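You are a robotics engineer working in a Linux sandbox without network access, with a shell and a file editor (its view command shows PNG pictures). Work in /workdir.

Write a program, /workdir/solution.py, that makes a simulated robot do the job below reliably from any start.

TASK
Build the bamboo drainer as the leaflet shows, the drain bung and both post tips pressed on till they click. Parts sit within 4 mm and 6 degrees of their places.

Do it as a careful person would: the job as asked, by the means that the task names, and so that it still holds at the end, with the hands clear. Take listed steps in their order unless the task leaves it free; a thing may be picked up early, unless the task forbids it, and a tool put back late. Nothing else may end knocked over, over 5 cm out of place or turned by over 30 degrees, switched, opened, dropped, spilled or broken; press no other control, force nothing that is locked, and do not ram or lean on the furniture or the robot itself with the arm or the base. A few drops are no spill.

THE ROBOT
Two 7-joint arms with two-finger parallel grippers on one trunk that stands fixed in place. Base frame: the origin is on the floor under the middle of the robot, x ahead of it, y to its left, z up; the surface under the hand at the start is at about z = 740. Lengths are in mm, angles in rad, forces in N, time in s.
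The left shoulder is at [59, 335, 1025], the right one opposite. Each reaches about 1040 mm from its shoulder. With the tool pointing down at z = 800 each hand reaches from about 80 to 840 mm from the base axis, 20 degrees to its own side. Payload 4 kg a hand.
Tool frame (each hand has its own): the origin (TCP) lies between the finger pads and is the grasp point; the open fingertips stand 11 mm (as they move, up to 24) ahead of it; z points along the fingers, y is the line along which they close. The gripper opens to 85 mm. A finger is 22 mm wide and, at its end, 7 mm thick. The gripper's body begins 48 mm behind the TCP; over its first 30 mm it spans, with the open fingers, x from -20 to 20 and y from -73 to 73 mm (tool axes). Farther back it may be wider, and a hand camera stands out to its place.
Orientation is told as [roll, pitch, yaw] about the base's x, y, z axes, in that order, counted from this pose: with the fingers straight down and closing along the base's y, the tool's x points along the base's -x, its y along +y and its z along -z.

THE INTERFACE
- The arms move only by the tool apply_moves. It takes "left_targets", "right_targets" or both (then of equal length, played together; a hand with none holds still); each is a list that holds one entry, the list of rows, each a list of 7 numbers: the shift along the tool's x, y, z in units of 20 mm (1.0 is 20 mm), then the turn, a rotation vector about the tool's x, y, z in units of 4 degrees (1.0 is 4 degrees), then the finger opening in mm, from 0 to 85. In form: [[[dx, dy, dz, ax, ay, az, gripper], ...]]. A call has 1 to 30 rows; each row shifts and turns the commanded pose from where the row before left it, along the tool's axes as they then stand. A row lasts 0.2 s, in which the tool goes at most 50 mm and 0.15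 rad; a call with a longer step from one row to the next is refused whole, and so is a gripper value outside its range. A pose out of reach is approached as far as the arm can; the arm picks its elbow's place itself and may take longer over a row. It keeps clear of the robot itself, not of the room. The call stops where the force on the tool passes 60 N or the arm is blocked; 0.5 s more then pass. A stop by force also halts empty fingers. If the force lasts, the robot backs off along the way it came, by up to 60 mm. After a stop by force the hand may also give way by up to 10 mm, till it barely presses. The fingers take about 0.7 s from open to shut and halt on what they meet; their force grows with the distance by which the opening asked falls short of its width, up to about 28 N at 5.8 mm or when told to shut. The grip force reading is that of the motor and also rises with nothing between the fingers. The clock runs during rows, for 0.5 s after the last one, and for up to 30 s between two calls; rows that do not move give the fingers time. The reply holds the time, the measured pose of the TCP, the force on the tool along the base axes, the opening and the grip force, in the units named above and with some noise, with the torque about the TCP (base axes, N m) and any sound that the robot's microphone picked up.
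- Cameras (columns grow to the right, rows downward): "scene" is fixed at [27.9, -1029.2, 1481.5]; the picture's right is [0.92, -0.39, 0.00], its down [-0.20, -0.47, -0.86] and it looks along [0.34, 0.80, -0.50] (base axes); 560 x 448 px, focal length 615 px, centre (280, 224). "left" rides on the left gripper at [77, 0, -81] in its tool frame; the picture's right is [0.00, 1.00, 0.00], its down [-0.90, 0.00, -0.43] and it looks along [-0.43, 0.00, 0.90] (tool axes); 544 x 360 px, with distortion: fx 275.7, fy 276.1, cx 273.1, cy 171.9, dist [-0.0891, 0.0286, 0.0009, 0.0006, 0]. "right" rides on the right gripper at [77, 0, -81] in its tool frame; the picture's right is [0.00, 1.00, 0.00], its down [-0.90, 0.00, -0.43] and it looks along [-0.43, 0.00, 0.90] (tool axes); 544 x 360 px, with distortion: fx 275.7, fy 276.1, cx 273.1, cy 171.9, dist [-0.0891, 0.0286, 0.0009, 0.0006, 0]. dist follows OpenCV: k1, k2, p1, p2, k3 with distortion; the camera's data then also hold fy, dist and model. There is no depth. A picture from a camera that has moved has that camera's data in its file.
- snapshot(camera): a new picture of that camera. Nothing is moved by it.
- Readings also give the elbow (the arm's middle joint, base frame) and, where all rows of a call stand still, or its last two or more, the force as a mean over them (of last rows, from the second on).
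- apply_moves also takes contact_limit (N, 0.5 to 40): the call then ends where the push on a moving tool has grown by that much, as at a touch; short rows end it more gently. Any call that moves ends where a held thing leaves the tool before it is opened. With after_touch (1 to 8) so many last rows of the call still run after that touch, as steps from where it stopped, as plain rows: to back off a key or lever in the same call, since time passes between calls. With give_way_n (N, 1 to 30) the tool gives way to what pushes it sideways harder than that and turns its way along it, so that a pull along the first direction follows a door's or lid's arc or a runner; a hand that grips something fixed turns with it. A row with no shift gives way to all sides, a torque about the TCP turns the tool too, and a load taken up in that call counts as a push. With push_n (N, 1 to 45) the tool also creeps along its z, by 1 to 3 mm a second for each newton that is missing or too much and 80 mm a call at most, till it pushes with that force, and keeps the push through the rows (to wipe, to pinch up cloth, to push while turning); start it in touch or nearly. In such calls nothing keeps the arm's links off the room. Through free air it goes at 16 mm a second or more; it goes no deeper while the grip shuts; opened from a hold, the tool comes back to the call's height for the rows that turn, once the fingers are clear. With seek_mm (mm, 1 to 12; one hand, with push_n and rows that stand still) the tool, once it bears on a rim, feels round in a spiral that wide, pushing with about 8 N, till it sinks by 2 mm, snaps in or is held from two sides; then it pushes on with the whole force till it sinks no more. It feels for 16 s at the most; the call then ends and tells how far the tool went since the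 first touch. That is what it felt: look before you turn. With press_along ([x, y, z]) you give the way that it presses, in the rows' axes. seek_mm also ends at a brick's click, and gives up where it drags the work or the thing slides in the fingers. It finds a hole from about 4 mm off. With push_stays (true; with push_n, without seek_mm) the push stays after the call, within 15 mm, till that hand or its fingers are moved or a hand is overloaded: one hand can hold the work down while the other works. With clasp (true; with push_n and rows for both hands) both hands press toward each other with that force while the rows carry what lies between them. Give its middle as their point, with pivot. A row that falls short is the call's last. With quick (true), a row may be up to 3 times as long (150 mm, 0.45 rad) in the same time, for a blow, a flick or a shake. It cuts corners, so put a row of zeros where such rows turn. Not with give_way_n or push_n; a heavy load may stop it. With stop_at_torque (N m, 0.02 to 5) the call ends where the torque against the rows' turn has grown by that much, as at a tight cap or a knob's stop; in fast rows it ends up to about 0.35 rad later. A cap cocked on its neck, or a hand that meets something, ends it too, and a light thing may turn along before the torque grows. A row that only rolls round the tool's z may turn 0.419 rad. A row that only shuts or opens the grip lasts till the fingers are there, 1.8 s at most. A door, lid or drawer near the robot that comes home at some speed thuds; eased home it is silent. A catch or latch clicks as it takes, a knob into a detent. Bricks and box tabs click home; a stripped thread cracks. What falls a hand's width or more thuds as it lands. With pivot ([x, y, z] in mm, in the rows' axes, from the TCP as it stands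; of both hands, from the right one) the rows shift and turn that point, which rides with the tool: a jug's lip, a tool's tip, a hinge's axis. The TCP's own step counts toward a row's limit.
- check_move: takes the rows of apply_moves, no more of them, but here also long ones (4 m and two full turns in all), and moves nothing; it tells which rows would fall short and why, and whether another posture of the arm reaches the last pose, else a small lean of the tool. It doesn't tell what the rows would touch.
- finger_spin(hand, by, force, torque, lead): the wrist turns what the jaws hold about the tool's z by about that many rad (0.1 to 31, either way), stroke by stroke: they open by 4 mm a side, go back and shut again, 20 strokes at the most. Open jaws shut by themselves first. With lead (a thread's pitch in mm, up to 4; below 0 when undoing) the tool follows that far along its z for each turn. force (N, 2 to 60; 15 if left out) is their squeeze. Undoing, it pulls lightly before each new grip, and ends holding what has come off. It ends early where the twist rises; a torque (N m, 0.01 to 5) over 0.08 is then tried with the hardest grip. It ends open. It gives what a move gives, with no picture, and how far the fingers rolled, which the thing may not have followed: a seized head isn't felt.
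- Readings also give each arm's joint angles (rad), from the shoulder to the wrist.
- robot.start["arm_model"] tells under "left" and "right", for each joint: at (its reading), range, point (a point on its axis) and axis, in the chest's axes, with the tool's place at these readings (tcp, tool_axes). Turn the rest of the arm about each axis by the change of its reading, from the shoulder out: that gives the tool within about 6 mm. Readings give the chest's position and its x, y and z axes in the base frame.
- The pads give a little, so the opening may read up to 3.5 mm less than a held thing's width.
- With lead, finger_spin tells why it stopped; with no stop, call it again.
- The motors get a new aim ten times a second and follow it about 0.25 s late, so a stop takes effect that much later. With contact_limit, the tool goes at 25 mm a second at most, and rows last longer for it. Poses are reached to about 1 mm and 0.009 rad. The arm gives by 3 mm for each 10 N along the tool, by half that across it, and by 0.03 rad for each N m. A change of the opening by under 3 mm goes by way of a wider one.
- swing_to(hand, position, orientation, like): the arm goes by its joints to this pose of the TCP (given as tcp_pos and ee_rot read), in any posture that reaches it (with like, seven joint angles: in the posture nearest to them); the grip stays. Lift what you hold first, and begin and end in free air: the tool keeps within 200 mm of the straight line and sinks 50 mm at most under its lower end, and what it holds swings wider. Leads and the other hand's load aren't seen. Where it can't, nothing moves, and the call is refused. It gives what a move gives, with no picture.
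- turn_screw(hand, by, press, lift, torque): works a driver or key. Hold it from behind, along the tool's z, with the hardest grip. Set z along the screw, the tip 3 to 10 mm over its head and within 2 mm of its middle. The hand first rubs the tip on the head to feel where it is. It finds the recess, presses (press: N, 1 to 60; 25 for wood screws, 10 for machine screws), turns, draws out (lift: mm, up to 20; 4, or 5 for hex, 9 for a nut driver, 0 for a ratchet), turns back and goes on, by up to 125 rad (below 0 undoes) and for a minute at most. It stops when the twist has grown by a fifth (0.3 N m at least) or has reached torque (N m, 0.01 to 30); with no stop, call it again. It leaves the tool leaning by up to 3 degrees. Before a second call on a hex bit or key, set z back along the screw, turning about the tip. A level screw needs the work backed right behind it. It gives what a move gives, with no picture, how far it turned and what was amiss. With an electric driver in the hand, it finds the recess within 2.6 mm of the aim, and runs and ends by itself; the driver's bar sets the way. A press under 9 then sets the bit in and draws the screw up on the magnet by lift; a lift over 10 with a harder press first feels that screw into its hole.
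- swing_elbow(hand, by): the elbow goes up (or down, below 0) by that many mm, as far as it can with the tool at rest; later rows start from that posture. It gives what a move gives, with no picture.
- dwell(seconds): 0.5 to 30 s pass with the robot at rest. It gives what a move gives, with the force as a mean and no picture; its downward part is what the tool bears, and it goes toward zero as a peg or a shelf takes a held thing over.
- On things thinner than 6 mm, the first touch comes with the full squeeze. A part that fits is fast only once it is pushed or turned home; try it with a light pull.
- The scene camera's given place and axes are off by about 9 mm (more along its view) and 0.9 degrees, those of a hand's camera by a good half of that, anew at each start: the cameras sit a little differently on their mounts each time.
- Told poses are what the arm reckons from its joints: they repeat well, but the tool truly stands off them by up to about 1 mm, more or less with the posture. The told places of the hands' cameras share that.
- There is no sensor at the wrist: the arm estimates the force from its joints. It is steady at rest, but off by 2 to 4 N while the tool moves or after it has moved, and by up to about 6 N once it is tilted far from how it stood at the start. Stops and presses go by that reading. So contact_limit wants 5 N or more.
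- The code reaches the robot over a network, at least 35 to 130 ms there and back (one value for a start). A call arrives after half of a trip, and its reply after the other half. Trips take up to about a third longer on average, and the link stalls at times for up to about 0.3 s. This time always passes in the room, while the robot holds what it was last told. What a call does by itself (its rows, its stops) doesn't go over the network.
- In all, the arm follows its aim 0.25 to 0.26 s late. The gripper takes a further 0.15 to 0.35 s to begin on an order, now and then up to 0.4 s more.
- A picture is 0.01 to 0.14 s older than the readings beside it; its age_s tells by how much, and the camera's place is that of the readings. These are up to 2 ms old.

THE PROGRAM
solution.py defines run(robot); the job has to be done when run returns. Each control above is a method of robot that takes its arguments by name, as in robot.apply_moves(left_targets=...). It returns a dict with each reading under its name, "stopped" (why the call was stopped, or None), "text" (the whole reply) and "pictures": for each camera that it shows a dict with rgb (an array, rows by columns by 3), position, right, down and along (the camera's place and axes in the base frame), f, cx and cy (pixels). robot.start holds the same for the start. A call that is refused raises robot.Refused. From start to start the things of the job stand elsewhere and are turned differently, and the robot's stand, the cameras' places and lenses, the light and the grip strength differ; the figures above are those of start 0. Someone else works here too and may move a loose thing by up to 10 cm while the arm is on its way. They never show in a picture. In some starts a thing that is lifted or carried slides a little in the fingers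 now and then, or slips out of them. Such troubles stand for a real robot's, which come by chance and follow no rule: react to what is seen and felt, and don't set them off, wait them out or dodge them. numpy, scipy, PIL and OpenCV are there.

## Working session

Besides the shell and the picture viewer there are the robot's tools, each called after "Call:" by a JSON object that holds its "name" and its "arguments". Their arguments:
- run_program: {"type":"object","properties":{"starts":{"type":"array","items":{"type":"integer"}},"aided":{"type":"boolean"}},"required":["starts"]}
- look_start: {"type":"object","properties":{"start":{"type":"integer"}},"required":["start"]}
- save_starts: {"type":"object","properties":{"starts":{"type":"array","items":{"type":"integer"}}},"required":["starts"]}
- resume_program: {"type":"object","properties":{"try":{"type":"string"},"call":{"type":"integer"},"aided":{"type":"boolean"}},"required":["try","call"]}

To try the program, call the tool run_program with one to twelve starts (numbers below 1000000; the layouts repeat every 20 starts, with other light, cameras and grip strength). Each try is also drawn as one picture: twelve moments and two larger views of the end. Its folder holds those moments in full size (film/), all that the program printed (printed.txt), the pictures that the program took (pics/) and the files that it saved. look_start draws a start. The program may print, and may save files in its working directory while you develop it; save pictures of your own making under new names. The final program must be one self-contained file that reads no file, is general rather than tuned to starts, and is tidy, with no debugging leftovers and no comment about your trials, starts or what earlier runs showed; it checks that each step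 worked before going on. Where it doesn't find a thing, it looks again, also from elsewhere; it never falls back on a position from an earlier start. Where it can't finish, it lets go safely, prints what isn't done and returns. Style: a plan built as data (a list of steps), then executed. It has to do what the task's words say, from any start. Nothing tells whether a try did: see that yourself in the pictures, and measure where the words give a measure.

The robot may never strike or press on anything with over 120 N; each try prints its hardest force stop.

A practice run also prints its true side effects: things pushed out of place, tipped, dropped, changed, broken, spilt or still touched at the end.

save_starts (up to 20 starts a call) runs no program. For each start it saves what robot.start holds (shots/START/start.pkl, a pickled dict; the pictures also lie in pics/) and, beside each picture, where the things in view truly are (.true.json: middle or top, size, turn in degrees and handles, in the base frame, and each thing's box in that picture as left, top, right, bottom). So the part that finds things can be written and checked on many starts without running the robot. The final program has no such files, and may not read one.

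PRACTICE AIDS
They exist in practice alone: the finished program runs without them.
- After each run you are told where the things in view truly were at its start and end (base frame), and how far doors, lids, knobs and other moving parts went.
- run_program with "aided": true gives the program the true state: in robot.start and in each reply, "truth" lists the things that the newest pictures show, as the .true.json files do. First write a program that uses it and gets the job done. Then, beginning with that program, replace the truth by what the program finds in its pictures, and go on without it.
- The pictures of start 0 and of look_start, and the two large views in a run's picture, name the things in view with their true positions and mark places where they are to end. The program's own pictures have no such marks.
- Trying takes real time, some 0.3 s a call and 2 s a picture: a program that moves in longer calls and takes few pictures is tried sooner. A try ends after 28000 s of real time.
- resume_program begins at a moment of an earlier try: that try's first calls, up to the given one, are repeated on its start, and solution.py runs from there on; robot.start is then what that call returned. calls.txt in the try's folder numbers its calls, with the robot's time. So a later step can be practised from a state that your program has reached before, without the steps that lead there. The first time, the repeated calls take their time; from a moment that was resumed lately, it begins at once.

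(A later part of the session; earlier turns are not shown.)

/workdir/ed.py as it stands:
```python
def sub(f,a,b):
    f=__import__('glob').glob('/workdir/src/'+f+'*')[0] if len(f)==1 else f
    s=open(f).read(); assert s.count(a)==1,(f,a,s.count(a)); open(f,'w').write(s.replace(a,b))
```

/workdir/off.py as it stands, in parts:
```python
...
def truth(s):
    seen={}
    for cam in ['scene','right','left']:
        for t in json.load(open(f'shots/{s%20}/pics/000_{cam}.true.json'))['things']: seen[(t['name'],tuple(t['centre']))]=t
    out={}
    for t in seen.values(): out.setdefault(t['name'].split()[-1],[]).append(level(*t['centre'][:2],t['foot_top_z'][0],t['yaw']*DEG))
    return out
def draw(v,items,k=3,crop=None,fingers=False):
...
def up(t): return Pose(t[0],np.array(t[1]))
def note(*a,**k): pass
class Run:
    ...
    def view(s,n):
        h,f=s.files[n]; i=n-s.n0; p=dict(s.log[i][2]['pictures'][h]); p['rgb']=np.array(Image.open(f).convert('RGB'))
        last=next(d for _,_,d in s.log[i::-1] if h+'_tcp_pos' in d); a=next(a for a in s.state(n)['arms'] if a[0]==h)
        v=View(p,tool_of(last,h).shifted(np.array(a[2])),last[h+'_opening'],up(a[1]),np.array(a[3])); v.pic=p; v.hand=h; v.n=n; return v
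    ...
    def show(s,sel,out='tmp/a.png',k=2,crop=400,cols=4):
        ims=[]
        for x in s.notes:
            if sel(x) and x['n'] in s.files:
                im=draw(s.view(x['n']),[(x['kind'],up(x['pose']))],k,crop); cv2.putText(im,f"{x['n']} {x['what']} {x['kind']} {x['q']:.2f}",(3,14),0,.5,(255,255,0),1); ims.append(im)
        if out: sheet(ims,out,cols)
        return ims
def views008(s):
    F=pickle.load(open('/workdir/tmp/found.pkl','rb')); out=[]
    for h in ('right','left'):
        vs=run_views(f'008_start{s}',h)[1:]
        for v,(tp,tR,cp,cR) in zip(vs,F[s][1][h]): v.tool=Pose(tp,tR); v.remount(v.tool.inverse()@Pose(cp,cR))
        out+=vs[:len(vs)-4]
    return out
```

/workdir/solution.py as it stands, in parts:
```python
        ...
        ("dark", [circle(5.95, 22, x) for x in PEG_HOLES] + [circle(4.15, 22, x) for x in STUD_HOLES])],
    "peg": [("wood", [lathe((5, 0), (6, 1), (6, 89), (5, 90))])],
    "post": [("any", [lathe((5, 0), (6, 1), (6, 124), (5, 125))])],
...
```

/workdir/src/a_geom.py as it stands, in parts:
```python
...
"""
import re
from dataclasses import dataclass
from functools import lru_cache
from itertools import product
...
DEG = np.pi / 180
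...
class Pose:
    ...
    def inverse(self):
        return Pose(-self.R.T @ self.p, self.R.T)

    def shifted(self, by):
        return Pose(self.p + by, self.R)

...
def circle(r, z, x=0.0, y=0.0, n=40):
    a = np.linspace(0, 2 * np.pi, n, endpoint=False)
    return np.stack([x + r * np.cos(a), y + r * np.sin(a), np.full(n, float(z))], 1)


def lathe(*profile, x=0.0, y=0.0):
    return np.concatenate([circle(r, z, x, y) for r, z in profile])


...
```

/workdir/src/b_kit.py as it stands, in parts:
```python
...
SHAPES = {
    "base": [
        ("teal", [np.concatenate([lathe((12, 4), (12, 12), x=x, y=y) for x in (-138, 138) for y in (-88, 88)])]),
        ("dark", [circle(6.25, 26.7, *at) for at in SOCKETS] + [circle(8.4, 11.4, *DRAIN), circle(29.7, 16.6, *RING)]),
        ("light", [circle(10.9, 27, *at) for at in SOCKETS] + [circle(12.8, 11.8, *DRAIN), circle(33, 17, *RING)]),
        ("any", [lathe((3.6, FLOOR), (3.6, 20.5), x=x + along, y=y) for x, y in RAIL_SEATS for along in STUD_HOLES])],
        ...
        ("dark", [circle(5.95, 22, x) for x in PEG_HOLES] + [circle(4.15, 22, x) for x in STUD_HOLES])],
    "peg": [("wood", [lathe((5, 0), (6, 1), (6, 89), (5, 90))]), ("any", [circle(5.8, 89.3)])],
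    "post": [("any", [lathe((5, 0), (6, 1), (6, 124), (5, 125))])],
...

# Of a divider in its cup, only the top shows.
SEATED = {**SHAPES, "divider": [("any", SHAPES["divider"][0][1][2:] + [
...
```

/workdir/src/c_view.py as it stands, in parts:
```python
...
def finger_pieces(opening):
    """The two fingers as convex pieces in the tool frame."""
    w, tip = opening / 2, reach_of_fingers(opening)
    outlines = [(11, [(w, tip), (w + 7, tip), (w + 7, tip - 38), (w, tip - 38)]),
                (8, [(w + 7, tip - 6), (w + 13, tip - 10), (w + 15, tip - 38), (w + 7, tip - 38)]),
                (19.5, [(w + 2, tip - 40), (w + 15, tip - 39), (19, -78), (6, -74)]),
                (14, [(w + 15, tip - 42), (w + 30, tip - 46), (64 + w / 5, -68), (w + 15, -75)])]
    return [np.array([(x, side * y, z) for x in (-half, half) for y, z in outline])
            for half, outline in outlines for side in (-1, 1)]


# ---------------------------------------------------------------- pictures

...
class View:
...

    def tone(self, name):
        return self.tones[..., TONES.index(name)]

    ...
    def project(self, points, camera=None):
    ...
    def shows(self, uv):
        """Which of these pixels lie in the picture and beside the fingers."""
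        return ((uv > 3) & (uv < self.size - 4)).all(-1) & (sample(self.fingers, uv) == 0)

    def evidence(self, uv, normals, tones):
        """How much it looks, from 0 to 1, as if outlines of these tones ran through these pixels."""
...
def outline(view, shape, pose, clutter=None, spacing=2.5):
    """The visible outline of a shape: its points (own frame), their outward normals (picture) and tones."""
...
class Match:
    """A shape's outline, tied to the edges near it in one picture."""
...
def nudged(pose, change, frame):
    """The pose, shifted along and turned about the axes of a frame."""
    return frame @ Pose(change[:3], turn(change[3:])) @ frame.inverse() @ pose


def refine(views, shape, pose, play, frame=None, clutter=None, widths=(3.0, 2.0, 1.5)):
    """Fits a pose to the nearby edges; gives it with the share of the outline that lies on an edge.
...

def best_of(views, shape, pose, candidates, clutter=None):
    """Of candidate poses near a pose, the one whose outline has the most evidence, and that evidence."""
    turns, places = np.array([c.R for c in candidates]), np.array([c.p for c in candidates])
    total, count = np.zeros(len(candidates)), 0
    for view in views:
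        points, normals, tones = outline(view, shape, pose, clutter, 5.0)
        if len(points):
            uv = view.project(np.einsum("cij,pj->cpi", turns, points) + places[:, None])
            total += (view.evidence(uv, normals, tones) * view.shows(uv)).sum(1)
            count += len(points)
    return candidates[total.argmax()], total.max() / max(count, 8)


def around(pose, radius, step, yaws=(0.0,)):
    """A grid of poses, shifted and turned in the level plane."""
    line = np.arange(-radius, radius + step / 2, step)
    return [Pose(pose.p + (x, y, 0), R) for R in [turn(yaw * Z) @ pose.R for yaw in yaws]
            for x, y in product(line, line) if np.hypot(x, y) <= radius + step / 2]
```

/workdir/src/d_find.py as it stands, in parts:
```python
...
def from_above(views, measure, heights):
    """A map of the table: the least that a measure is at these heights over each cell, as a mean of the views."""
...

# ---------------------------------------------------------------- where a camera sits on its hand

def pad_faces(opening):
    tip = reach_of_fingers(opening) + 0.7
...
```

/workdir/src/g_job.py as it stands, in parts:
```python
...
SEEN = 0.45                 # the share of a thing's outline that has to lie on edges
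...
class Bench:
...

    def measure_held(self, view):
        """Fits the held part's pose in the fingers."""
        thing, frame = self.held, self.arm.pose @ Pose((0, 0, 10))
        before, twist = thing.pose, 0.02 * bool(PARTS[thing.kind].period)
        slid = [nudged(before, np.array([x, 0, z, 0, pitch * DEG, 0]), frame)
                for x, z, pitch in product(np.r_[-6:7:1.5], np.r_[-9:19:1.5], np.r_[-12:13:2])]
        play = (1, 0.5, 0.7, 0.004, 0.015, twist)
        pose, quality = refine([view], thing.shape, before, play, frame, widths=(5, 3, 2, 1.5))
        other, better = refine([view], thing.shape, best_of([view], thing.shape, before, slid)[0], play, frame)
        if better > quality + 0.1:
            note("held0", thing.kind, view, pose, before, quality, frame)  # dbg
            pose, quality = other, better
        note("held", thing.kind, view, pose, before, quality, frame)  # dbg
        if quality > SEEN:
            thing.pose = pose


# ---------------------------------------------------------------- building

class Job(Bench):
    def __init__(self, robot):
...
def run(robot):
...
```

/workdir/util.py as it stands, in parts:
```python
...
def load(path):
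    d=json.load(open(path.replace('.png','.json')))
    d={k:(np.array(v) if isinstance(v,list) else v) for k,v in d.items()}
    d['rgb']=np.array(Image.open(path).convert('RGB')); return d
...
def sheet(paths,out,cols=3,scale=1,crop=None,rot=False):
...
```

View /workdir/tmp/a.png

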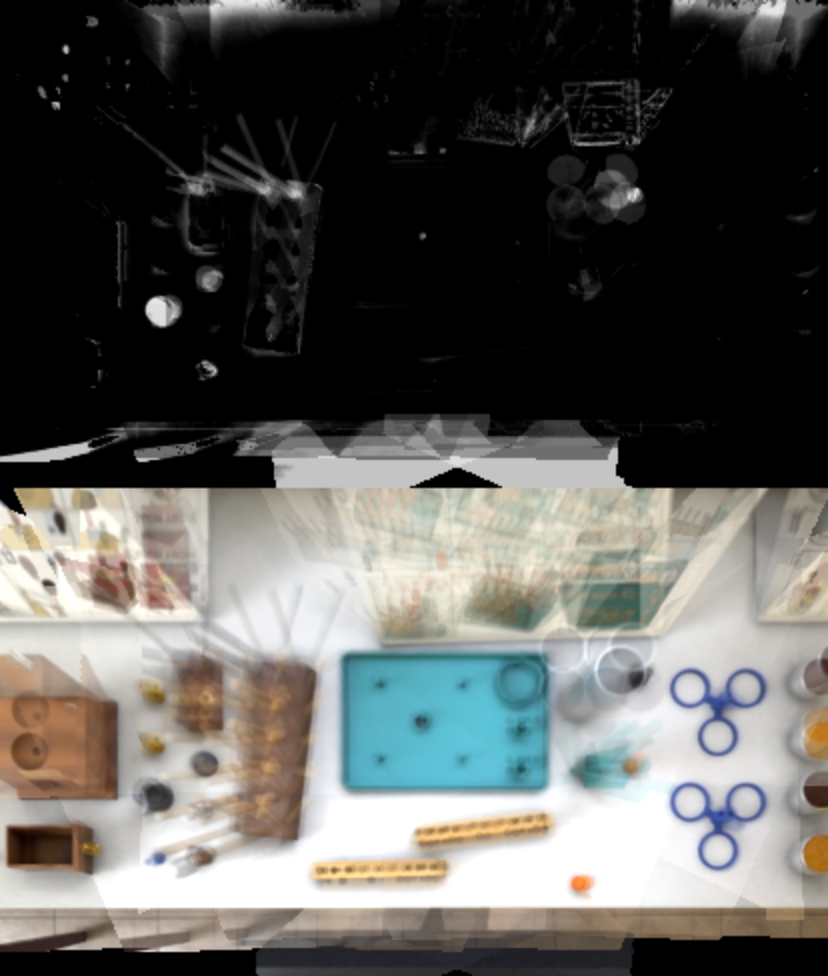

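```bash
cd /workdir && cat > q.py <<'E'
from off import *
ims=[]
for s in (4,5,11,15,16,17):
    sv=views008(s)
    col=np.stack([from_above(sv,lambda v:v.rgb[...,c],[0]) for c in range(3)],2)
    sat=from_above(sv,lambda v:np.ptp(v.rgb,axis=2)>0.2*v.rgb.max(2)+4,[0])
    im=np.clip(col*200/np.percentile(col,90),0,255).astype(np.uint8).copy()
    cv2.drawContours(im,cv2.findContours((sat>.75).astype(np.uint8),1,2)[0],-1,(255,0,0),1)
    im=np.ascontiguousarray(im[::-1,::-1]); cv2.putText(im,str(s),(3,14),0,.5,(255,0,0),1); ims.append(im)
sheet(ims,'tmp/a.png',2,1.5)
for s in range(20):
    T=truth(s); b=T['base'][0]; r=np.mean([t.p for t in T['peg']+T['post']],0)
    print(s,b.p[:2].round(),round(b.yaw/DEG),'rack',r[:2].round(),'rails',[(t.p[:2].round().tolist(),round(t.yaw/DEG)) for t in T['rail']])
E
python q.py
```

```text
0 [550. -83.] -88 rack [490. 211.] rails [([288.0, 35.0], -86), ([372.0, -12.0], -105)]
1 [527. -48.] -90 rack [482. 201.] rails [([307.0, 49.0], -88), ([368.0, -103.0], -83)]
2 [525. -40.] -88 rack [510. 189.] rails [([286.0, -148.0], -92), ([340.0, -79.0], -95)]
3 [495.   0.] -85 rack [372. 240.] rails [([265.0, 51.0], -90), ([339.0, -23.0], -81)]
4 [541.  56.] -91 rack [570. 269.] rails [([355.0, 36.0], -89), ([473.0, 348.0], 2)]
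5 [553. -18.] -90 rack [469. 256.] rails [([361.0, 84.0], -78), ([423.0, -5.0], -90)]
6 [478.   1.] -88 rack [426. 226.] rails [([256.0, 0.0], -86), ([320.0, 53.0], -100)]
7 [479. -64.] -90 rack [358. 190.] rails [([252.0, -56.0], -83), ([330.0, -39.0], -100)]
8 [533.  89.] -91 rack [420. 335.] rails [([319.0, 111.0], -88), ([366.0, 103.0], -89)]
9 [501.   8.] -92 rack [410. 251.] rails [([260.0, 44.0], 88), ([326.0, 52.0], -83)]
10 [ 526. -111.] -99 rack [441. 157.] rails [([302.0, -18.0], -101), ([367.0, -148.0], -86)]
11 [481.  88.] -90 rack [378. 356.] rails [([252.0, 153.0], -97), ([314.0, 23.0], 89)]
12 [454.   9.] -89 rack [354. 225.] rails [([243.0, -65.0], 97), ([296.0, 52.0], -90)]
13 [488. 106.] -86 rack [462. 335.] rails [([243.0, 220.0], -98), ([322.0, -8.0], -84)]
14 [460. -40.] -92 rack [429. 211.] rails [([238.0, 6.0], -95), ([298.0, 0.0], -90)]
15 [458. 102.] -92 rack [368. 328.] rails [([256.0, 83.0], -90), ([307.0, 102.0], -92)]
16 [533.  80.] -91 rack [428. 341.] rails [([308.0, 156.0], -105), ([400.0, 74.0], -91)]
17 [529.   7.] -92 rack [475. 237.] rails [([281.0, 43.0], 87), ([378.0, 41.0], -87)]
18 [528.   0.] -95 rack [470. 247.] rails [([309.0, 47.0], -101), ([379.0, 23.0], -93)]
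19 [488.  -1.] -93 rack [395. 255.] rails [([272.0, -14.0], 96), ([344.0, 48.0], -94)]
```

View /workdir/tmp/a.png

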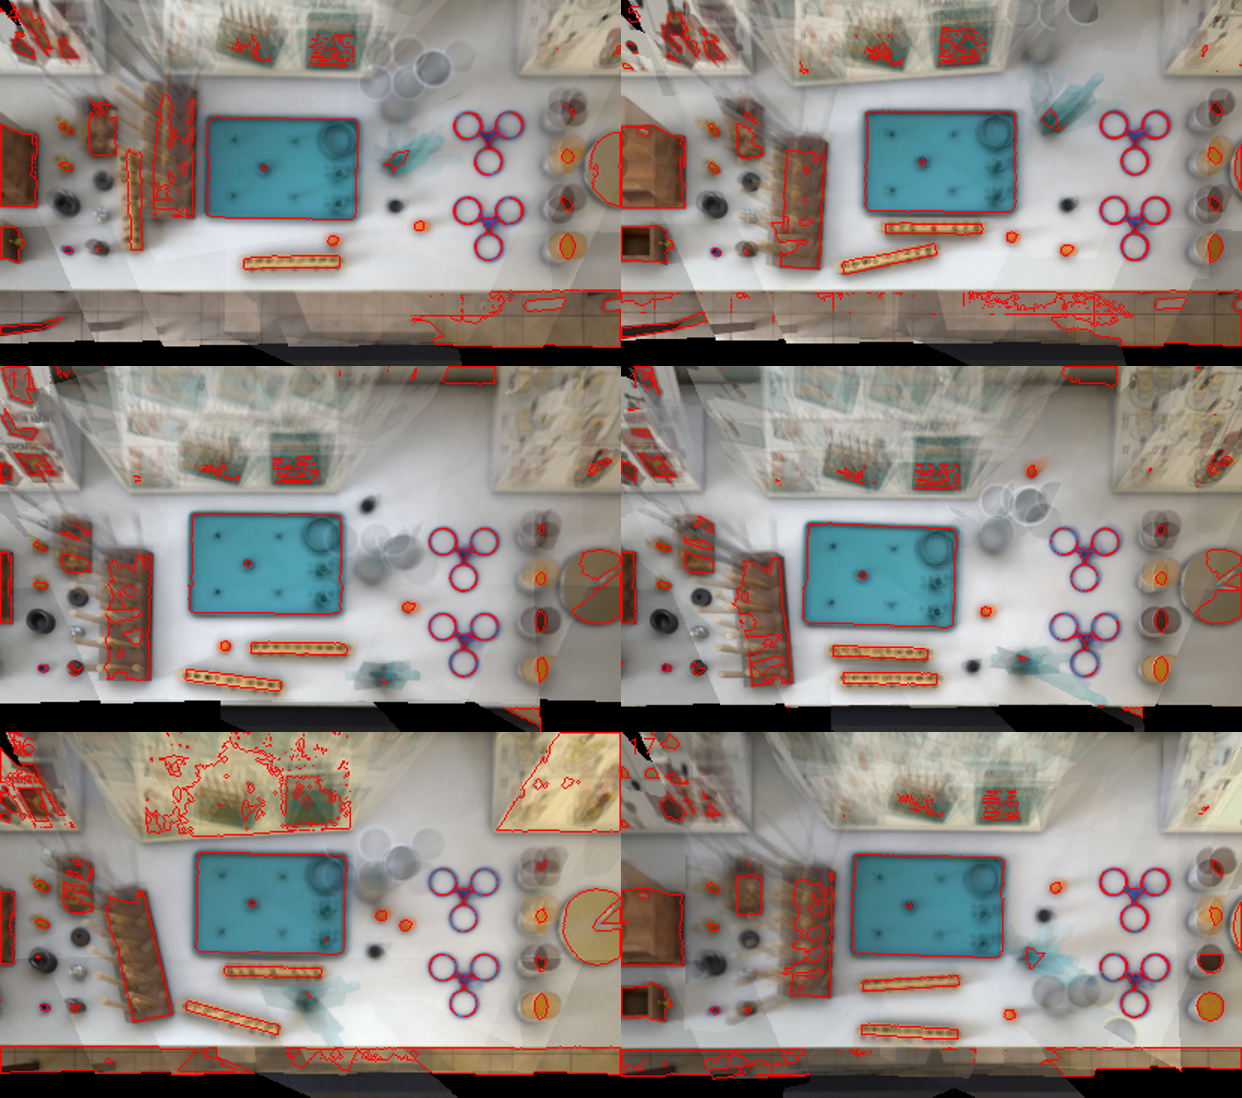

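```bash
cd /workdir && cat > q.py <<'E'
from ed import sub
s=open('src/g_job.py').read()
a=s.index('    def measure_held'); b=s.index('\n\n# ---------------------------------------------------------------- building')
s=s[:a]+'''    def measure_held(self, view):
        """Fits the held part's pose in the fingers."""
        thing = self.held
        pose, quality = fit_in_hand(view, thing.kind, thing.pose)
        note("held", thing.kind, view, pose, thing.pose, quality, view.tool @ Pose(10 * Z))  # dbg
        if quality > SEEN:
            thing.pose = pose
'''+s[b:]
open('src/g_job.py','w').write(s)
sub('d','''

# ---------------------------------------------------------------- where a camera sits''','''

def fit_in_hand(view, kind, before):
    """A held part's pose and its quality. It is taken to have slid only where that fits clearly better."""
    shape, pads = SHAPES[kind], view.tool @ Pose(10 * Z)
    play = (0.6, 0.5, 0.5, 0.004, 0.015, 0.02)
    pose, quality = refine([view], shape, before, play, pads)
    for sideways in ([0], np.r_[-8:9]):
        slid = [nudged(before, np.array([x, 0, z, 0, pitch * DEG, 0]), pads)
                for x, z, pitch in product(sideways, np.r_[-9:19], np.r_[-15:16:1.5])]
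        other, better = refine([view], shape, best_of([view], shape, before, slid)[0], play, pads)
        if better > quality + 0.12:
            pose, quality = other, better
    return pose, quality


# ---------------------------------------------------------------- where a camera sits''')
E
python q.py && cat > t_held2.py <<'E'
from off import *
import sys
from multiprocessing import Pool
cv2.setNumThreads(1)
def one(run):
    r=Run(run); out=[]
    seen=set()
    for x in r.notes:
        if x['what']!='held': continue
        key=len(x['state']['built'])
        if key in seen: continue
        seen.add(key)
        v=r.view(x['n']); b=up(x['before']); fr=v.tool@Pose(10*Z); row=[]
        for d in ([0,0,0,0,0,0],[0,0,-4,0,0,0],[0,0,0,0,6*DEG,0],[4,0,0,0,0,0],[0,0,-8,0,-4*DEG,0]):
            p,q=fit_in_hand(v,x['kind'],nudged(b,np.array(d,float),fr)); e=v.tool.R.T@(p.p-b.p)
            row.append('%4.1f %4.1f %.2f'%(e[0],e[2],q))
        out.append(f"{run[-2:]} {x['n']} {x['kind'][:4]:4} "+' |'.join(row))
    return out
with Pool(2) as P:
    for o in P.map(one,sys.argv[1:]): print('\n'.join(o))
E
time OMP_NUM_THREADS=1 python t_held2.py 012_start2 012_start5
```

```text
t2 53 bung -0.6 -0.2 0.72 |-6.5 -0.6 0.96 | 1.2 -1.7 0.71 |-0.2 -3.7 0.73 |-6.6 -1.9 1.00
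t2 72 rail -0.4 -0.3 0.99 |-0.4 -0.3 0.99 |-0.2 -0.2 0.99 |-0.6 -0.1 0.99 |-0.5 -0.2 0.99
t2 92 rail -0.0 -0.5 0.80 |-0.0 -0.5 0.80 |-0.0 -0.5 0.80 |-0.0 -0.5 0.80 |-0.2 -0.3 0.80
t2 111 peg  -1.1 -0.1 0.81 | 0.3 -3.8 0.79 |-4.1  7.4 0.77 |-2.4  3.0 0.82 |-3.6 -7.5 0.71
t2 129 peg  -0.7 -0.0 0.68 | 0.5 -3.6 0.55 |-3.4  8.2 0.67 |-1.4  3.3 0.56 |-3.7  8.1 0.64
t2 149 peg  -0.8 -0.2 0.66 | 0.6 -3.7 0.53 |-3.8  7.2 0.63 |-2.0  3.2 0.60 |-4.4  7.9 0.56
t2 169 peg  -0.7 -0.1 0.69 | 0.2 -3.8 0.63 |-4.2  8.1 0.61 |-2.3  3.3 0.64 |-2.9  8.2 0.57
t2 187 peg  -0.9 -0.2 0.70 | 0.4 -3.8 0.59 |-4.6  8.3 0.60 |-3.7  2.2 0.62 |-7.0 -3.1 0.55
t2 205 peg  -0.8 -0.2 0.79 | 0.8 -3.7 0.71 |-1.5  1.8 0.78 |-1.9  3.3 0.74 |-3.8 -8.0 0.57
t2 223 peg  -1.2 -0.3 0.63 | 0.0 -3.9 0.52 |-4.6  7.1 0.54 |-2.2  2.4 0.54 |-4.3 -8.5 0.42
t2 241 peg  -0.5 -0.1 0.59 |-0.5 -0.1 0.59 |-0.5 -0.1 0.59 |-1.2  0.8 0.59 |-1.1 -0.0 0.58
t2 289 peg  -0.6 -0.2 0.61 | 0.6 -3.6 0.64 | 0.4 -3.0 0.61 | 5.0 -0.3 0.43 | 1.0 -1.9 0.60
t2 322 peg  -0.5 -0.1 0.73 |-1.0 -0.8 0.74 |-0.5 -0.1 0.73 | 2.2 -4.6 0.74 |-1.9 -0.8 0.76
t2 367 cup  -0.1 -0.1 0.91 |-0.1 -0.1 0.91 |-0.1 -0.1 0.91 |-0.1 -0.1 0.91 |-0.2  0.1 0.91
t2 385 divi -0.3  0.1 0.91 |-0.3  0.1 0.91 |-0.3  0.1 0.91 |-0.3  0.1 0.91 |-0.6  0.8 0.90
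t2 405 post -0.3 -0.1 0.95 |-1.0  2.2 0.97 |-2.8  7.5 0.91 |-1.4  3.1 0.89 |-0.6  0.7 0.95
t2 423 post -0.2 -0.2 0.94 |-5.3 14.2 0.97 | 0.5  8.3 0.85 |-1.3  3.5 0.91 | 3.1  0.8 0.83
t2 442 tip  -0.3 -0.1 1.00 |-2.1  0.5 0.84 | 0.7 -0.4 0.95 |-0.8 -2.0 1.00 |-2.2  0.2 0.31
t2 460 tip  -0.5 -0.2 0.99 |-0.9 -0.2 1.00 | 0.5 -0.6 0.98 |-1.0 -2.3 0.95 |-1.3 -8.1 0.00
t5 54 bung  0.1 -0.0 0.70 |-5.8 -0.5 1.00 | 1.8 -0.4 0.89 | 3.9 -0.1 0.41 |-6.4 -1.1 1.00
t5 72 rail  0.7 -0.0 0.89 | 0.6  0.1 0.89 | 0.6  0.1 0.89 | 0.8 -0.1 0.90 | 0.6  0.2 0.88
t5 92 rail  0.3 -0.1 0.89 | 0.2  0.0 0.88 | 0.4 -0.2 0.92 | 0.4 -0.2 0.92 | 0.2  0.1 0.88
t5 112 peg  -1.1  0.1 0.86 | 0.4 -3.4 0.77 |-4.4  8.3 0.83 |-2.6  3.9 0.80 | 5.2 -14.3 0.72
t5 132 peg  -0.9  0.2 0.61 |-1.3  0.7 0.60 |-4.5  8.2 0.53 |-2.4  3.3 0.54 |-5.3 -1.0 0.54
t5 152 peg  -0.8  0.2 0.61 |-1.1  0.8 0.62 | 4.1  7.6 0.51 | 7.6 -2.6 0.50 | 4.1  8.0 0.52
t5 172 peg  -0.5  0.1 0.64 |-1.1 -0.0 0.64 |-0.2  0.7 0.67 |-1.2  0.1 0.64 |-1.5  0.8 0.66
t5 192 peg  -0.8  0.1 0.86 |-2.1 -0.9 0.84 |-1.1  0.0 0.85 | 3.3 -3.8 0.68 |-3.0 -0.9 0.78
t5 212 peg  -0.8  0.0 0.81 | 1.3 -4.2 0.68 |-4.5  8.2 0.76 |-2.5  4.2 0.76 |-4.9  8.8 0.79
t5 230 peg  -0.9  0.1 0.63 | 0.4 -3.5 0.52 | 7.4 -0.4 0.38 |-2.7  3.2 0.54 |-3.9 -7.9 0.43
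t5 250 peg  -0.5  0.3 0.63 |-3.0 -0.0 0.62 |-1.8  0.8 0.64 | 5.9 -2.4 0.56 |-4.1 -0.0 0.62
t5 268 peg  -0.9  0.0 0.67 |-1.6 -0.1 0.68 |-0.9  0.0 0.67 | 0.5 -3.4 0.63 |-1.5  0.9 0.66
t5 286 peg  -1.4 -0.2 0.86 |-1.6 -1.0 0.87 |-1.7 -0.9 0.87 | 1.0 -4.6 0.76 |-1.8 -0.1 0.87
t5 306 cup  -0.7  0.1 0.99 |-0.4 -0.3 0.99 |-0.7  0.1 0.99 |-0.7  0.1 0.99 |-0.8  0.2 0.99
t5 324 divi -0.7  0.1 0.92 |-0.7  0.1 0.92 |-1.0  0.7 0.92 |-0.2 -0.1 0.77 |-1.1  0.8 0.91
t5 344 post -0.8  0.3 0.96 | 0.5 -3.8 0.92 |-3.6  8.6 0.92 | 5.7  0.1 0.82 |-0.9  0.6 0.96
t5 377 post -0.8  0.2 0.96 | 1.0 -4.4 0.91 |12.3 -0.3 0.80 | 3.2 -0.1 0.84 |-1.1  1.1 0.99
t5 397 tip   0.2  0.0 0.94 |-1.9  1.4 0.85 | 1.2 -0.3 0.94 | 0.3 -1.9 0.94 |-1.2  1.5 0.94
t5 415 tip   0.1 -0.0 0.92 |-0.7  0.7 0.91 | 1.1 -0.4 0.92 |-0.1 -2.0 0.92 | 0.5  0.7 0.91
real	0m51.727s
user	1m36.573s
sys	0m3.863s
```

```bash
cd /workdir && cat > q.py <<'E'
from off import *
ims=[]
for run,ns in (('012_start2',(53,111,223,405)),('012_start5',(54,132,344,397))):
    r=Run(run)
    for n in ns:
        x=next(x for x in r.notes if x['n']==n and x['what']=='held'); v=r.view(n)
        im=draw(v,[(x['kind'],up(x['before']))],3,None,True)[130*3:360*3,205*3:340*3]; ims.append(np.ascontiguousarray(im))
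sheet(ims,'tmp/a.png',4)
E
python q.py
```

```text
(no output)
```

View /workdir/tmp/a.png

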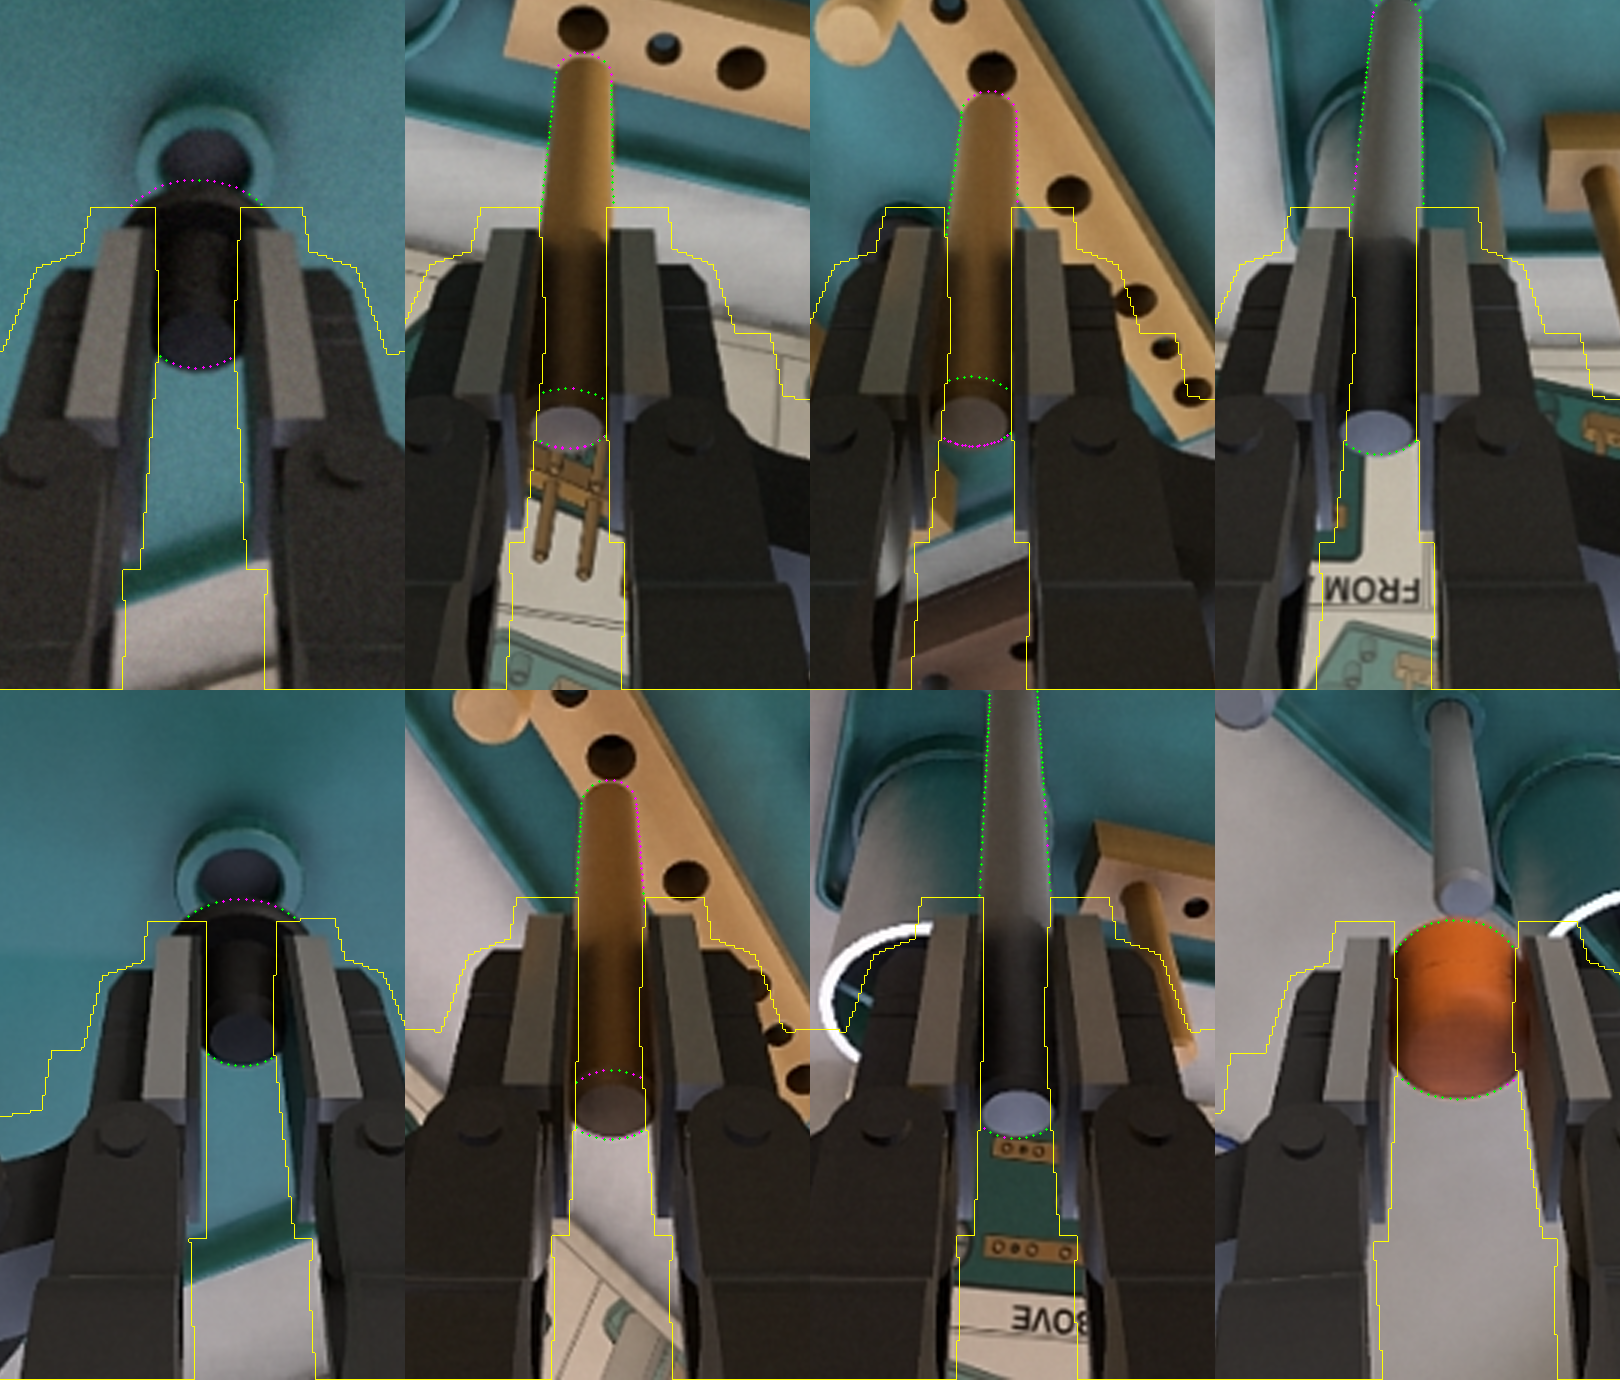

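```bash
cd /workdir && cat > q.py <<'E'
from ed import sub
s=open('src/d_find.py').read()
a=s.index('def fit_in_hand'); b=s.index('# ---------------------------------------------------------------- where a camera')
s=s[:a]+'''# ---------------------------------------------------------------- a part in the fingers

IN_FINGERS = (0.6, 0.5, 0.5, 0.004, 0.015, 0.02)
PADS = Pose(10 * Z)


def fit_held(views, kind, guess):
    """Fits a part in the tool frame. Only its two ends tell of a slide, so the worse of them gives the quality."""
    pose, _ = refine(views, HELD[kind], guess, IN_FINGERS, PADS)
    matches = [Match(view, HELD[kind], pose, 1.5) for view in views]
    hits = np.concatenate([match.hits(pose) for match in matches])
    down = np.concatenate([match.normals[:, 1] for match in matches])
    return pose, min(hits[end].sum() / (end.sum() + 1) for end in (down > 0.5, down < -0.5))


def fit_slid(views, kind, guess, way, pivot):
    """Fits a part that may have slid along a way and tipped about a pivot, in the tool frame."""
    slides = np.array(list(product(np.r_[-14:18:0.4], np.r_[-20:20:0.5])))
    poses = [nudged(guess, np.r_[shift * way, tip * DEG * Y], pivot) for shift, tip in slides]
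    scores = np.min([support([view], HELD[kind], guess, poses, spacing=1.5, ends=0.5) for view in views], 0)
    return fit_held(views, kind, poses[(scores - 0.008 * np.abs(slides).sum(1)).argmax()])


'''+s[b:]
open('src/d_find.py','w').write(s)
sub('b','''"peg": [("wood", [lathe((5, 0), (6, 1), (6, 89), (5, 90))]), ("any", [circle(5.8, 89.3)])],''','''"peg": [("wood", [lathe((5, 0), (6, 1), (6, 89), (5, 90))])],''')
sub('b','''# Of a divider in its cup''','''# In the shade between the fingers, colours hardly show.
HELD = {kind: [("any", shape[0][1])] + shape[1:] for kind, shape in SHAPES.items()}

# Of a divider in its cup''')
s=open('src/c_view.py').read()
a=s.index('def best_of'); b=s.index('def around')
s=s[:a]+'''def support(views, shape, pose, candidates, clutter=None, spacing=5.0, ends=0.0):
    """How much evidence the outline has in each of the candidate poses near a pose.

    With ends, only those parts of the outline count that face up or down the picture by that much."""
    turns, places = np.array([c.R for c in candidates]), np.array([c.p for c in candidates])
    total, count = np.zeros(len(candidates)), 0
    for view in views:
        points, normals, tones = outline(view, shape, pose, clutter, spacing)
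        keep = np.abs(normals[:, 1]) >= ends
        if keep.any():
            uv = view.project(np.einsum("cij,pj->cpi", turns, points[keep]) + places[:, None])
            total += (view.evidence(uv, normals[keep], tones[keep]) * view.shows(uv)).sum(1)
            count += keep.sum()
    return total / max(count, 8)


def best_of(views, shape, pose, candidates, clutter=None):
    scores = support(views, shape, pose, candidates, clutter)
    return candidates[scores.argmax()], scores.max()


'''+s[b:]
a=s.index('    outlines = [(11,'); b=s.index('# ---------------------------------------------------------------- pictures')
s=s[:a]+'''    pieces = [[(x, y, z) for x, z in ((7.5, tip), (11, tip - 3), (11, tip - 38)) for y in (w, w + 7)],
              [(8, w + 7, tip - 6), (8, w + 13, tip - 10), (8, w + 15, tip - 38), (8, w + 7, tip - 38)],
              [(19.5, w + 2, tip - 40), (19.5, w + 15, tip - 39), (19.5, 19, -78), (19.5, 6, -74)],
              [(14, w + 15, tip - 42), (14, w + 30, tip - 46), (14, 64 + w / 5, -68), (14, w + 15, -75)]]
    return [np.r_[np.multiply(piece, (1, side, 1)), np.multiply(piece, (-1, side, 1))]
            for piece in pieces for side in (-1, 1)]


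'''+s[b:]
open('src/c_view.py','w').write(s)
sub('c','''    def tone(self, name):''','''    def in_tool_frame(self):
        view = copy(self)
        view.tool, view.camera = Pose(), self.tool.inverse() @ self.camera
        return view

    def tone(self, name):''')
sub('a','import re\n','import re\nfrom copy import copy\n')
E
python q.py && cat > t_held2.py <<'E'
from off import *
import sys
from multiprocessing import Pool
cv2.setNumThreads(1)
def one(run):
    r=Run(run); out=[]
    seen=set()
    for x in r.notes:
        if x['what']!='held': continue
        key=len(x['state']['built'])
        if key in seen: continue
        seen.add(key)
        w=r.view(x['n']); b=w.tool.inverse()@up(x['before']); v=[w.in_tool_frame()]; k=x['kind']
        p0,q=fit_held(v,k,b); e=p0.p-b.p; row=['%4.1f %4.1f %.2f'%(e[0],e[2],q)]
        for d in ([0,0,-4,0,0,0],[0,0,-8,0,-4*DEG,0]):
            p,q=fit_slid(v,k,nudged(b,np.array(d,float),PADS),Z,PADS); e=p.p-p0.p
            row.append('%4.1f %4.1f %.2f'%(e[0],e[2],q))
        g=b.shifted(5*X);p,q=fit_slid(v,k,g,X,Pose(g.p)); e=p.p-p0.p;row.append('%4.1f %4.1f %.2f'%(e[0],e[2],q))
        out.append(f"{run[-2:]} {x['n']} {x['kind'][:4]:4} "+' |'.join(row))
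    return out
with Pool(2) as P:
    for o in P.map(one,sys.argv[1:]): print('\n'.join(o))
E
time OMP_NUM_THREADS=1 python t_held2.py 012_start2 012_start5
```

```text
t2 53 bung -0.6 -0.2 0.83 | 0.8 -1.0 0.92 |-1.1  0.1 0.87 | 0.1  0.1 0.83
t2 72 rail -0.4 -0.3 0.98 | 0.2 -0.1 0.98 |-0.1  0.0 0.98 | 0.1 -0.1 0.98
t2 92 rail -0.0 -0.5 0.61 | 0.3 -0.3 0.68 |-0.1  0.1 0.59 | 0.0 -0.0 0.61
t2 111 peg  -1.0 -0.1 0.82 | 0.4 -1.0 0.73 | 0.1 -0.4 0.82 |-0.0  0.1 0.82
t2 129 peg   0.0 -0.0 0.89 |-0.0  0.0 0.88 | 0.0 -0.1 0.89 | 0.2 -0.4 0.89
t2 149 peg  -0.4 -0.2 0.89 | 0.3 -0.7 0.89 | 0.1 -0.2 0.89 | 0.1 -0.2 0.89
t2 169 peg  -0.5 -0.1 0.75 |-0.2  0.5 0.82 |-0.1  0.3 0.82 | 9.9 -0.7 0.75
t2 187 peg  -0.8 -0.3 0.82 | 0.3 -0.7 0.82 | 0.2 -0.5 0.82 | 8.7 -0.0 0.78
t2 205 peg  -0.4 -0.2 0.78 | 1.6 -3.7 0.17 | 3.1 -7.0 0.54 |-0.0  0.1 0.78
t2 223 peg  -0.3 -0.4 0.89 | 0.5 -1.0 0.89 | 5.1 -10.6 0.62 |-0.0  0.1 0.89
t2 241 peg   0.4 -0.4 0.75 | 0.3 -0.8 0.64 |-0.1  0.2 0.67 | 0.1 -0.2 0.73
t2 289 peg   0.3 -0.3 0.81 | 0.3 -0.5 0.82 |-0.1  0.2 0.80 |-0.0  0.1 0.81
t2 322 peg   0.7 -0.2 0.67 | 0.1 -0.2 0.67 |-0.5  0.7 0.78 | 0.1 -0.2 0.67
t2 367 cup  -0.1 -0.1 0.84 | 0.0 -0.0 0.84 |-0.1  0.1 0.82 | 0.1 -0.1 0.84
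t2 385 divi -0.2  0.1 0.82 | 0.1 -0.2 0.83 |-0.2  0.3 0.79 |-0.0  0.0 0.82
t2 405 post -0.3 -0.1 0.88 | 0.2 -0.7 0.82 |-0.0 -0.1 0.88 | 0.0 -0.1 0.88
t2 423 post -0.2 -0.2 0.73 | 0.1 -0.2 0.73 |-0.1  0.2 0.64 | 0.0  0.1 0.64
t2 442 tip  -0.3 -0.1 0.95 | 0.4 -0.5 0.95 |-1.0  0.6 0.95 | 0.1 -0.2 0.95
t2 460 tip  -0.5 -0.2 0.95 | 0.6 -0.7 0.95 |-0.2 -0.4 0.95 | 0.0 -0.1 0.95
t5 54 bung  0.1 -0.0 0.90 | 0.4 -0.5 0.91 |-4.6 -0.5 0.18 | 0.3 -0.3 0.90
t5 72 rail  0.7 -0.0 0.61 |-0.2  0.3 0.59 |-0.4  0.6 0.59 | 0.1 -0.1 0.62
t5 92 rail  0.3 -0.1 0.67 |-0.0  0.0 0.67 |-0.2  0.2 0.64 | 0.0 -0.0 0.69
t5 112 peg  -1.0  0.2 0.78 | 0.2 -0.4 0.89 | 0.0 -0.2 0.78 | 0.0 -0.1 0.78
t5 132 peg  -0.8  0.1 0.75 | 0.6 -0.2 0.88 | 0.0 -0.1 0.75 | 0.6 -0.2 0.88
t5 152 peg  -0.4  0.0 0.89 |-0.2 -0.2 0.78 |-0.2  0.2 0.89 | 0.1 -0.2 0.88
t5 172 peg  -0.4 -0.0 0.89 | 0.2 -0.5 0.89 | 0.0 -0.1 0.89 |-0.1  0.2 0.89
t5 192 peg  -0.9  0.1 0.78 | 0.2 -0.5 0.78 |-0.0 -0.1 0.78 |-0.1  0.2 0.78
t5 212 peg  -0.7  0.1 0.78 | 0.1 -0.2 0.78 |-0.1  0.2 0.78 |-0.0  0.1 0.78
t5 230 peg  -0.3  0.0 0.78 | 0.1 -0.2 0.75 |-0.2  0.4 0.78 | 0.0 -0.1 0.78
t5 250 peg   0.1  0.2 0.88 | 0.0 -0.0 0.88 |-0.1  0.2 0.78 | 0.1 -0.2 0.88
t5 268 peg  -0.6 -0.0 0.89 | 0.3 -0.4 0.89 |-0.2  0.3 0.88 | 0.0 -0.1 0.89
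t5 286 peg  -1.3 -0.1 0.71 | 0.2 -0.5 0.71 | 0.1 -0.4 0.71 |-0.2  0.4 0.73
t5 306 cup  -0.7  0.1 0.99 | 0.2 -0.3 0.99 | 0.0 -0.1 0.99 | 0.0 -0.0 0.99
t5 324 divi -0.7  0.2 0.90 |-0.0  0.0 0.90 |-0.2  0.4 0.90 | 0.1 -0.2 0.90
t5 344 post -0.8  0.3 0.88 | 0.1 -0.2 0.88 |-0.1  0.2 0.88 | 0.1 -0.2 0.88
t5 377 post -0.8  0.2 0.71 |-0.0  0.0 0.71 |-0.3  0.6 0.75 | 4.1 -0.3 0.50
t5 397 tip   0.1  0.0 0.94 | 0.4 -0.5 0.94 |-0.6  0.1 0.94 | 0.2 -0.3 0.94
t5 415 tip   0.1 -0.1 0.94 | 0.6 -0.8 0.94 |-1.5  1.2 0.94 | 0.2 -0.3 0.94
real	0m20.984s
user	0m38.487s
sys	0m2.116s
```

```bash
cd /workdir && cat > q.py <<'E'
import pickle,glob,re,collections
C=collections.Counter();S=collections.Counter()
for f in sorted(glob.glob('runs/0*/calls.pkl')):
    for i,(n,k,d) in enumerate(pickle.load(open(f,'rb'))):
        if 'seek_mm' in k:
            print(f[5:16],i,d['stopped'],'||',' | '.join(l for l in d['text'].split('\n') if l and not re.match(r'(left[_ ]|right[_ ]|t:|chest|stopped)',l))[:330]); keys=list(d)
        elif d.get('stopped'): S[re.sub(r'[\d.]+','#',d['stopped'])[:200]]+=1
print([k for k in keys if not k.startswith(('left','right'))])
for k,v in S.items(): print(v,k)
E
python q.py
```

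```text
011_start0/ 15 stopped in row 8 (right hand): it sank and bears again, or is held from two sides; the commanded pose is now the measured one || the right tool went since the first touch: [-0.6, -0.6, -6.5] | heard: snap
011_start0/ 192 stopped in row 8 (left hand): it sank and bears again, or is held from two sides; the commanded pose is now the measured one || the left tool went since the first touch: [0.8, -0.4, -20.6]
011_start0/ 228 stopped in row 8 (left hand): it sank and bears again, or is held from two sides; the commanded pose is now the measured one || the left tool went since the first touch: [0.1, 0.2, -20.7]
012_start2/ 227 stopped in row 8 (left hand): it sank and bears again, or is held from two sides; the commanded pose is now the measured one || the left tool went since the first touch: [0.0, -0.3, -20.7]
012_start2/ 293 None || the left tool went since the first touch: [0.3, 0.3, -0.8]
012_start2/ 326 None || the left tool went since the first touch: [-0.1, 0.3, -0.8]
012_start2/ 341 None || the left tool went since the first touch: [0.7, -0.2, -0.5]
012_start5/ 96 stopped in row 8 (right hand): it sank and bears again, or is held from two sides; the commanded pose is now the measured one || the right tool went since the first touch: [-2.9, 1.6, -16.1]
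012_start5/ 176 None || the left tool went since the first touch: [-0.3, 0.0, -1.7]
012_start5/ 254 stopped in row 8 (left hand): it sank and bears again, or is held from two sides; the commanded pose is now the measured one || the left tool went since the first touch: [0.2, 1.7, -21.0]
012_start5/ 272 stopped in row 8 (left hand): it sank and bears again, or is held from two sides; the commanded pose is now the measured one || the left tool went since the first touch: [0.5, -0.6, -21.1]
012_start5/ 348 None || the left tool went since the first touch: [0.3, 0.2, -1.6]
012_start5/ 381 None || the left tool went since the first touch: [0.1, 0.7, -1.6]
012_start6/ 96 stopped in row 8 (left hand): it sank and bears again, or is held from two sides; the commanded pose is now the measured one || the left tool went since the first touch: [-1.4, -0.3, -16.0]
012_start6/ 225 stopped in row 8 (left hand): it sank and bears again, or is held from two sides; the commanded pose is now the measured one || the left tool went since the first touch: [-0.5, -0.1, -20.7]
012_start6/ 243 None || the left tool went since the first touch: [-0.2, 0.3, -1.1]
012_start6/ 278 None || the left tool went since the first touch: [-0.1, 0.3, -1.0]
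012_start6/ 293 None || the left tool went since the first touch: [0.2, 0.1, -0.7]
012_start6/ 312 None || the left tool went since the first touch: [-0.2, 0.4, -0.7]
012_start6/ 376 None || the left tool went since the first touch: [-0.3, 0.3, -0.6]
012_start6/ 395 None || the left tool went since the first touch: [0.0, 0.5, -1.0]
['stopped', 'text', 't', 'the left tool went since the first touch', 'chest position', 'chest axes', 'truth', 'pictures']
18 stopped in row # (right hand): the force on the tool changed by as much as was asked; the commanded pose now lies on the row's line, as far along as the tool got
28 stopped in row # (left hand): the force on the tool changed by as much as was asked; the commanded pose now lies on the row's line, as far along as the tool got
1 stopped in row # (right hand): the held thing left the tool; the commanded pose is now the measured one
```

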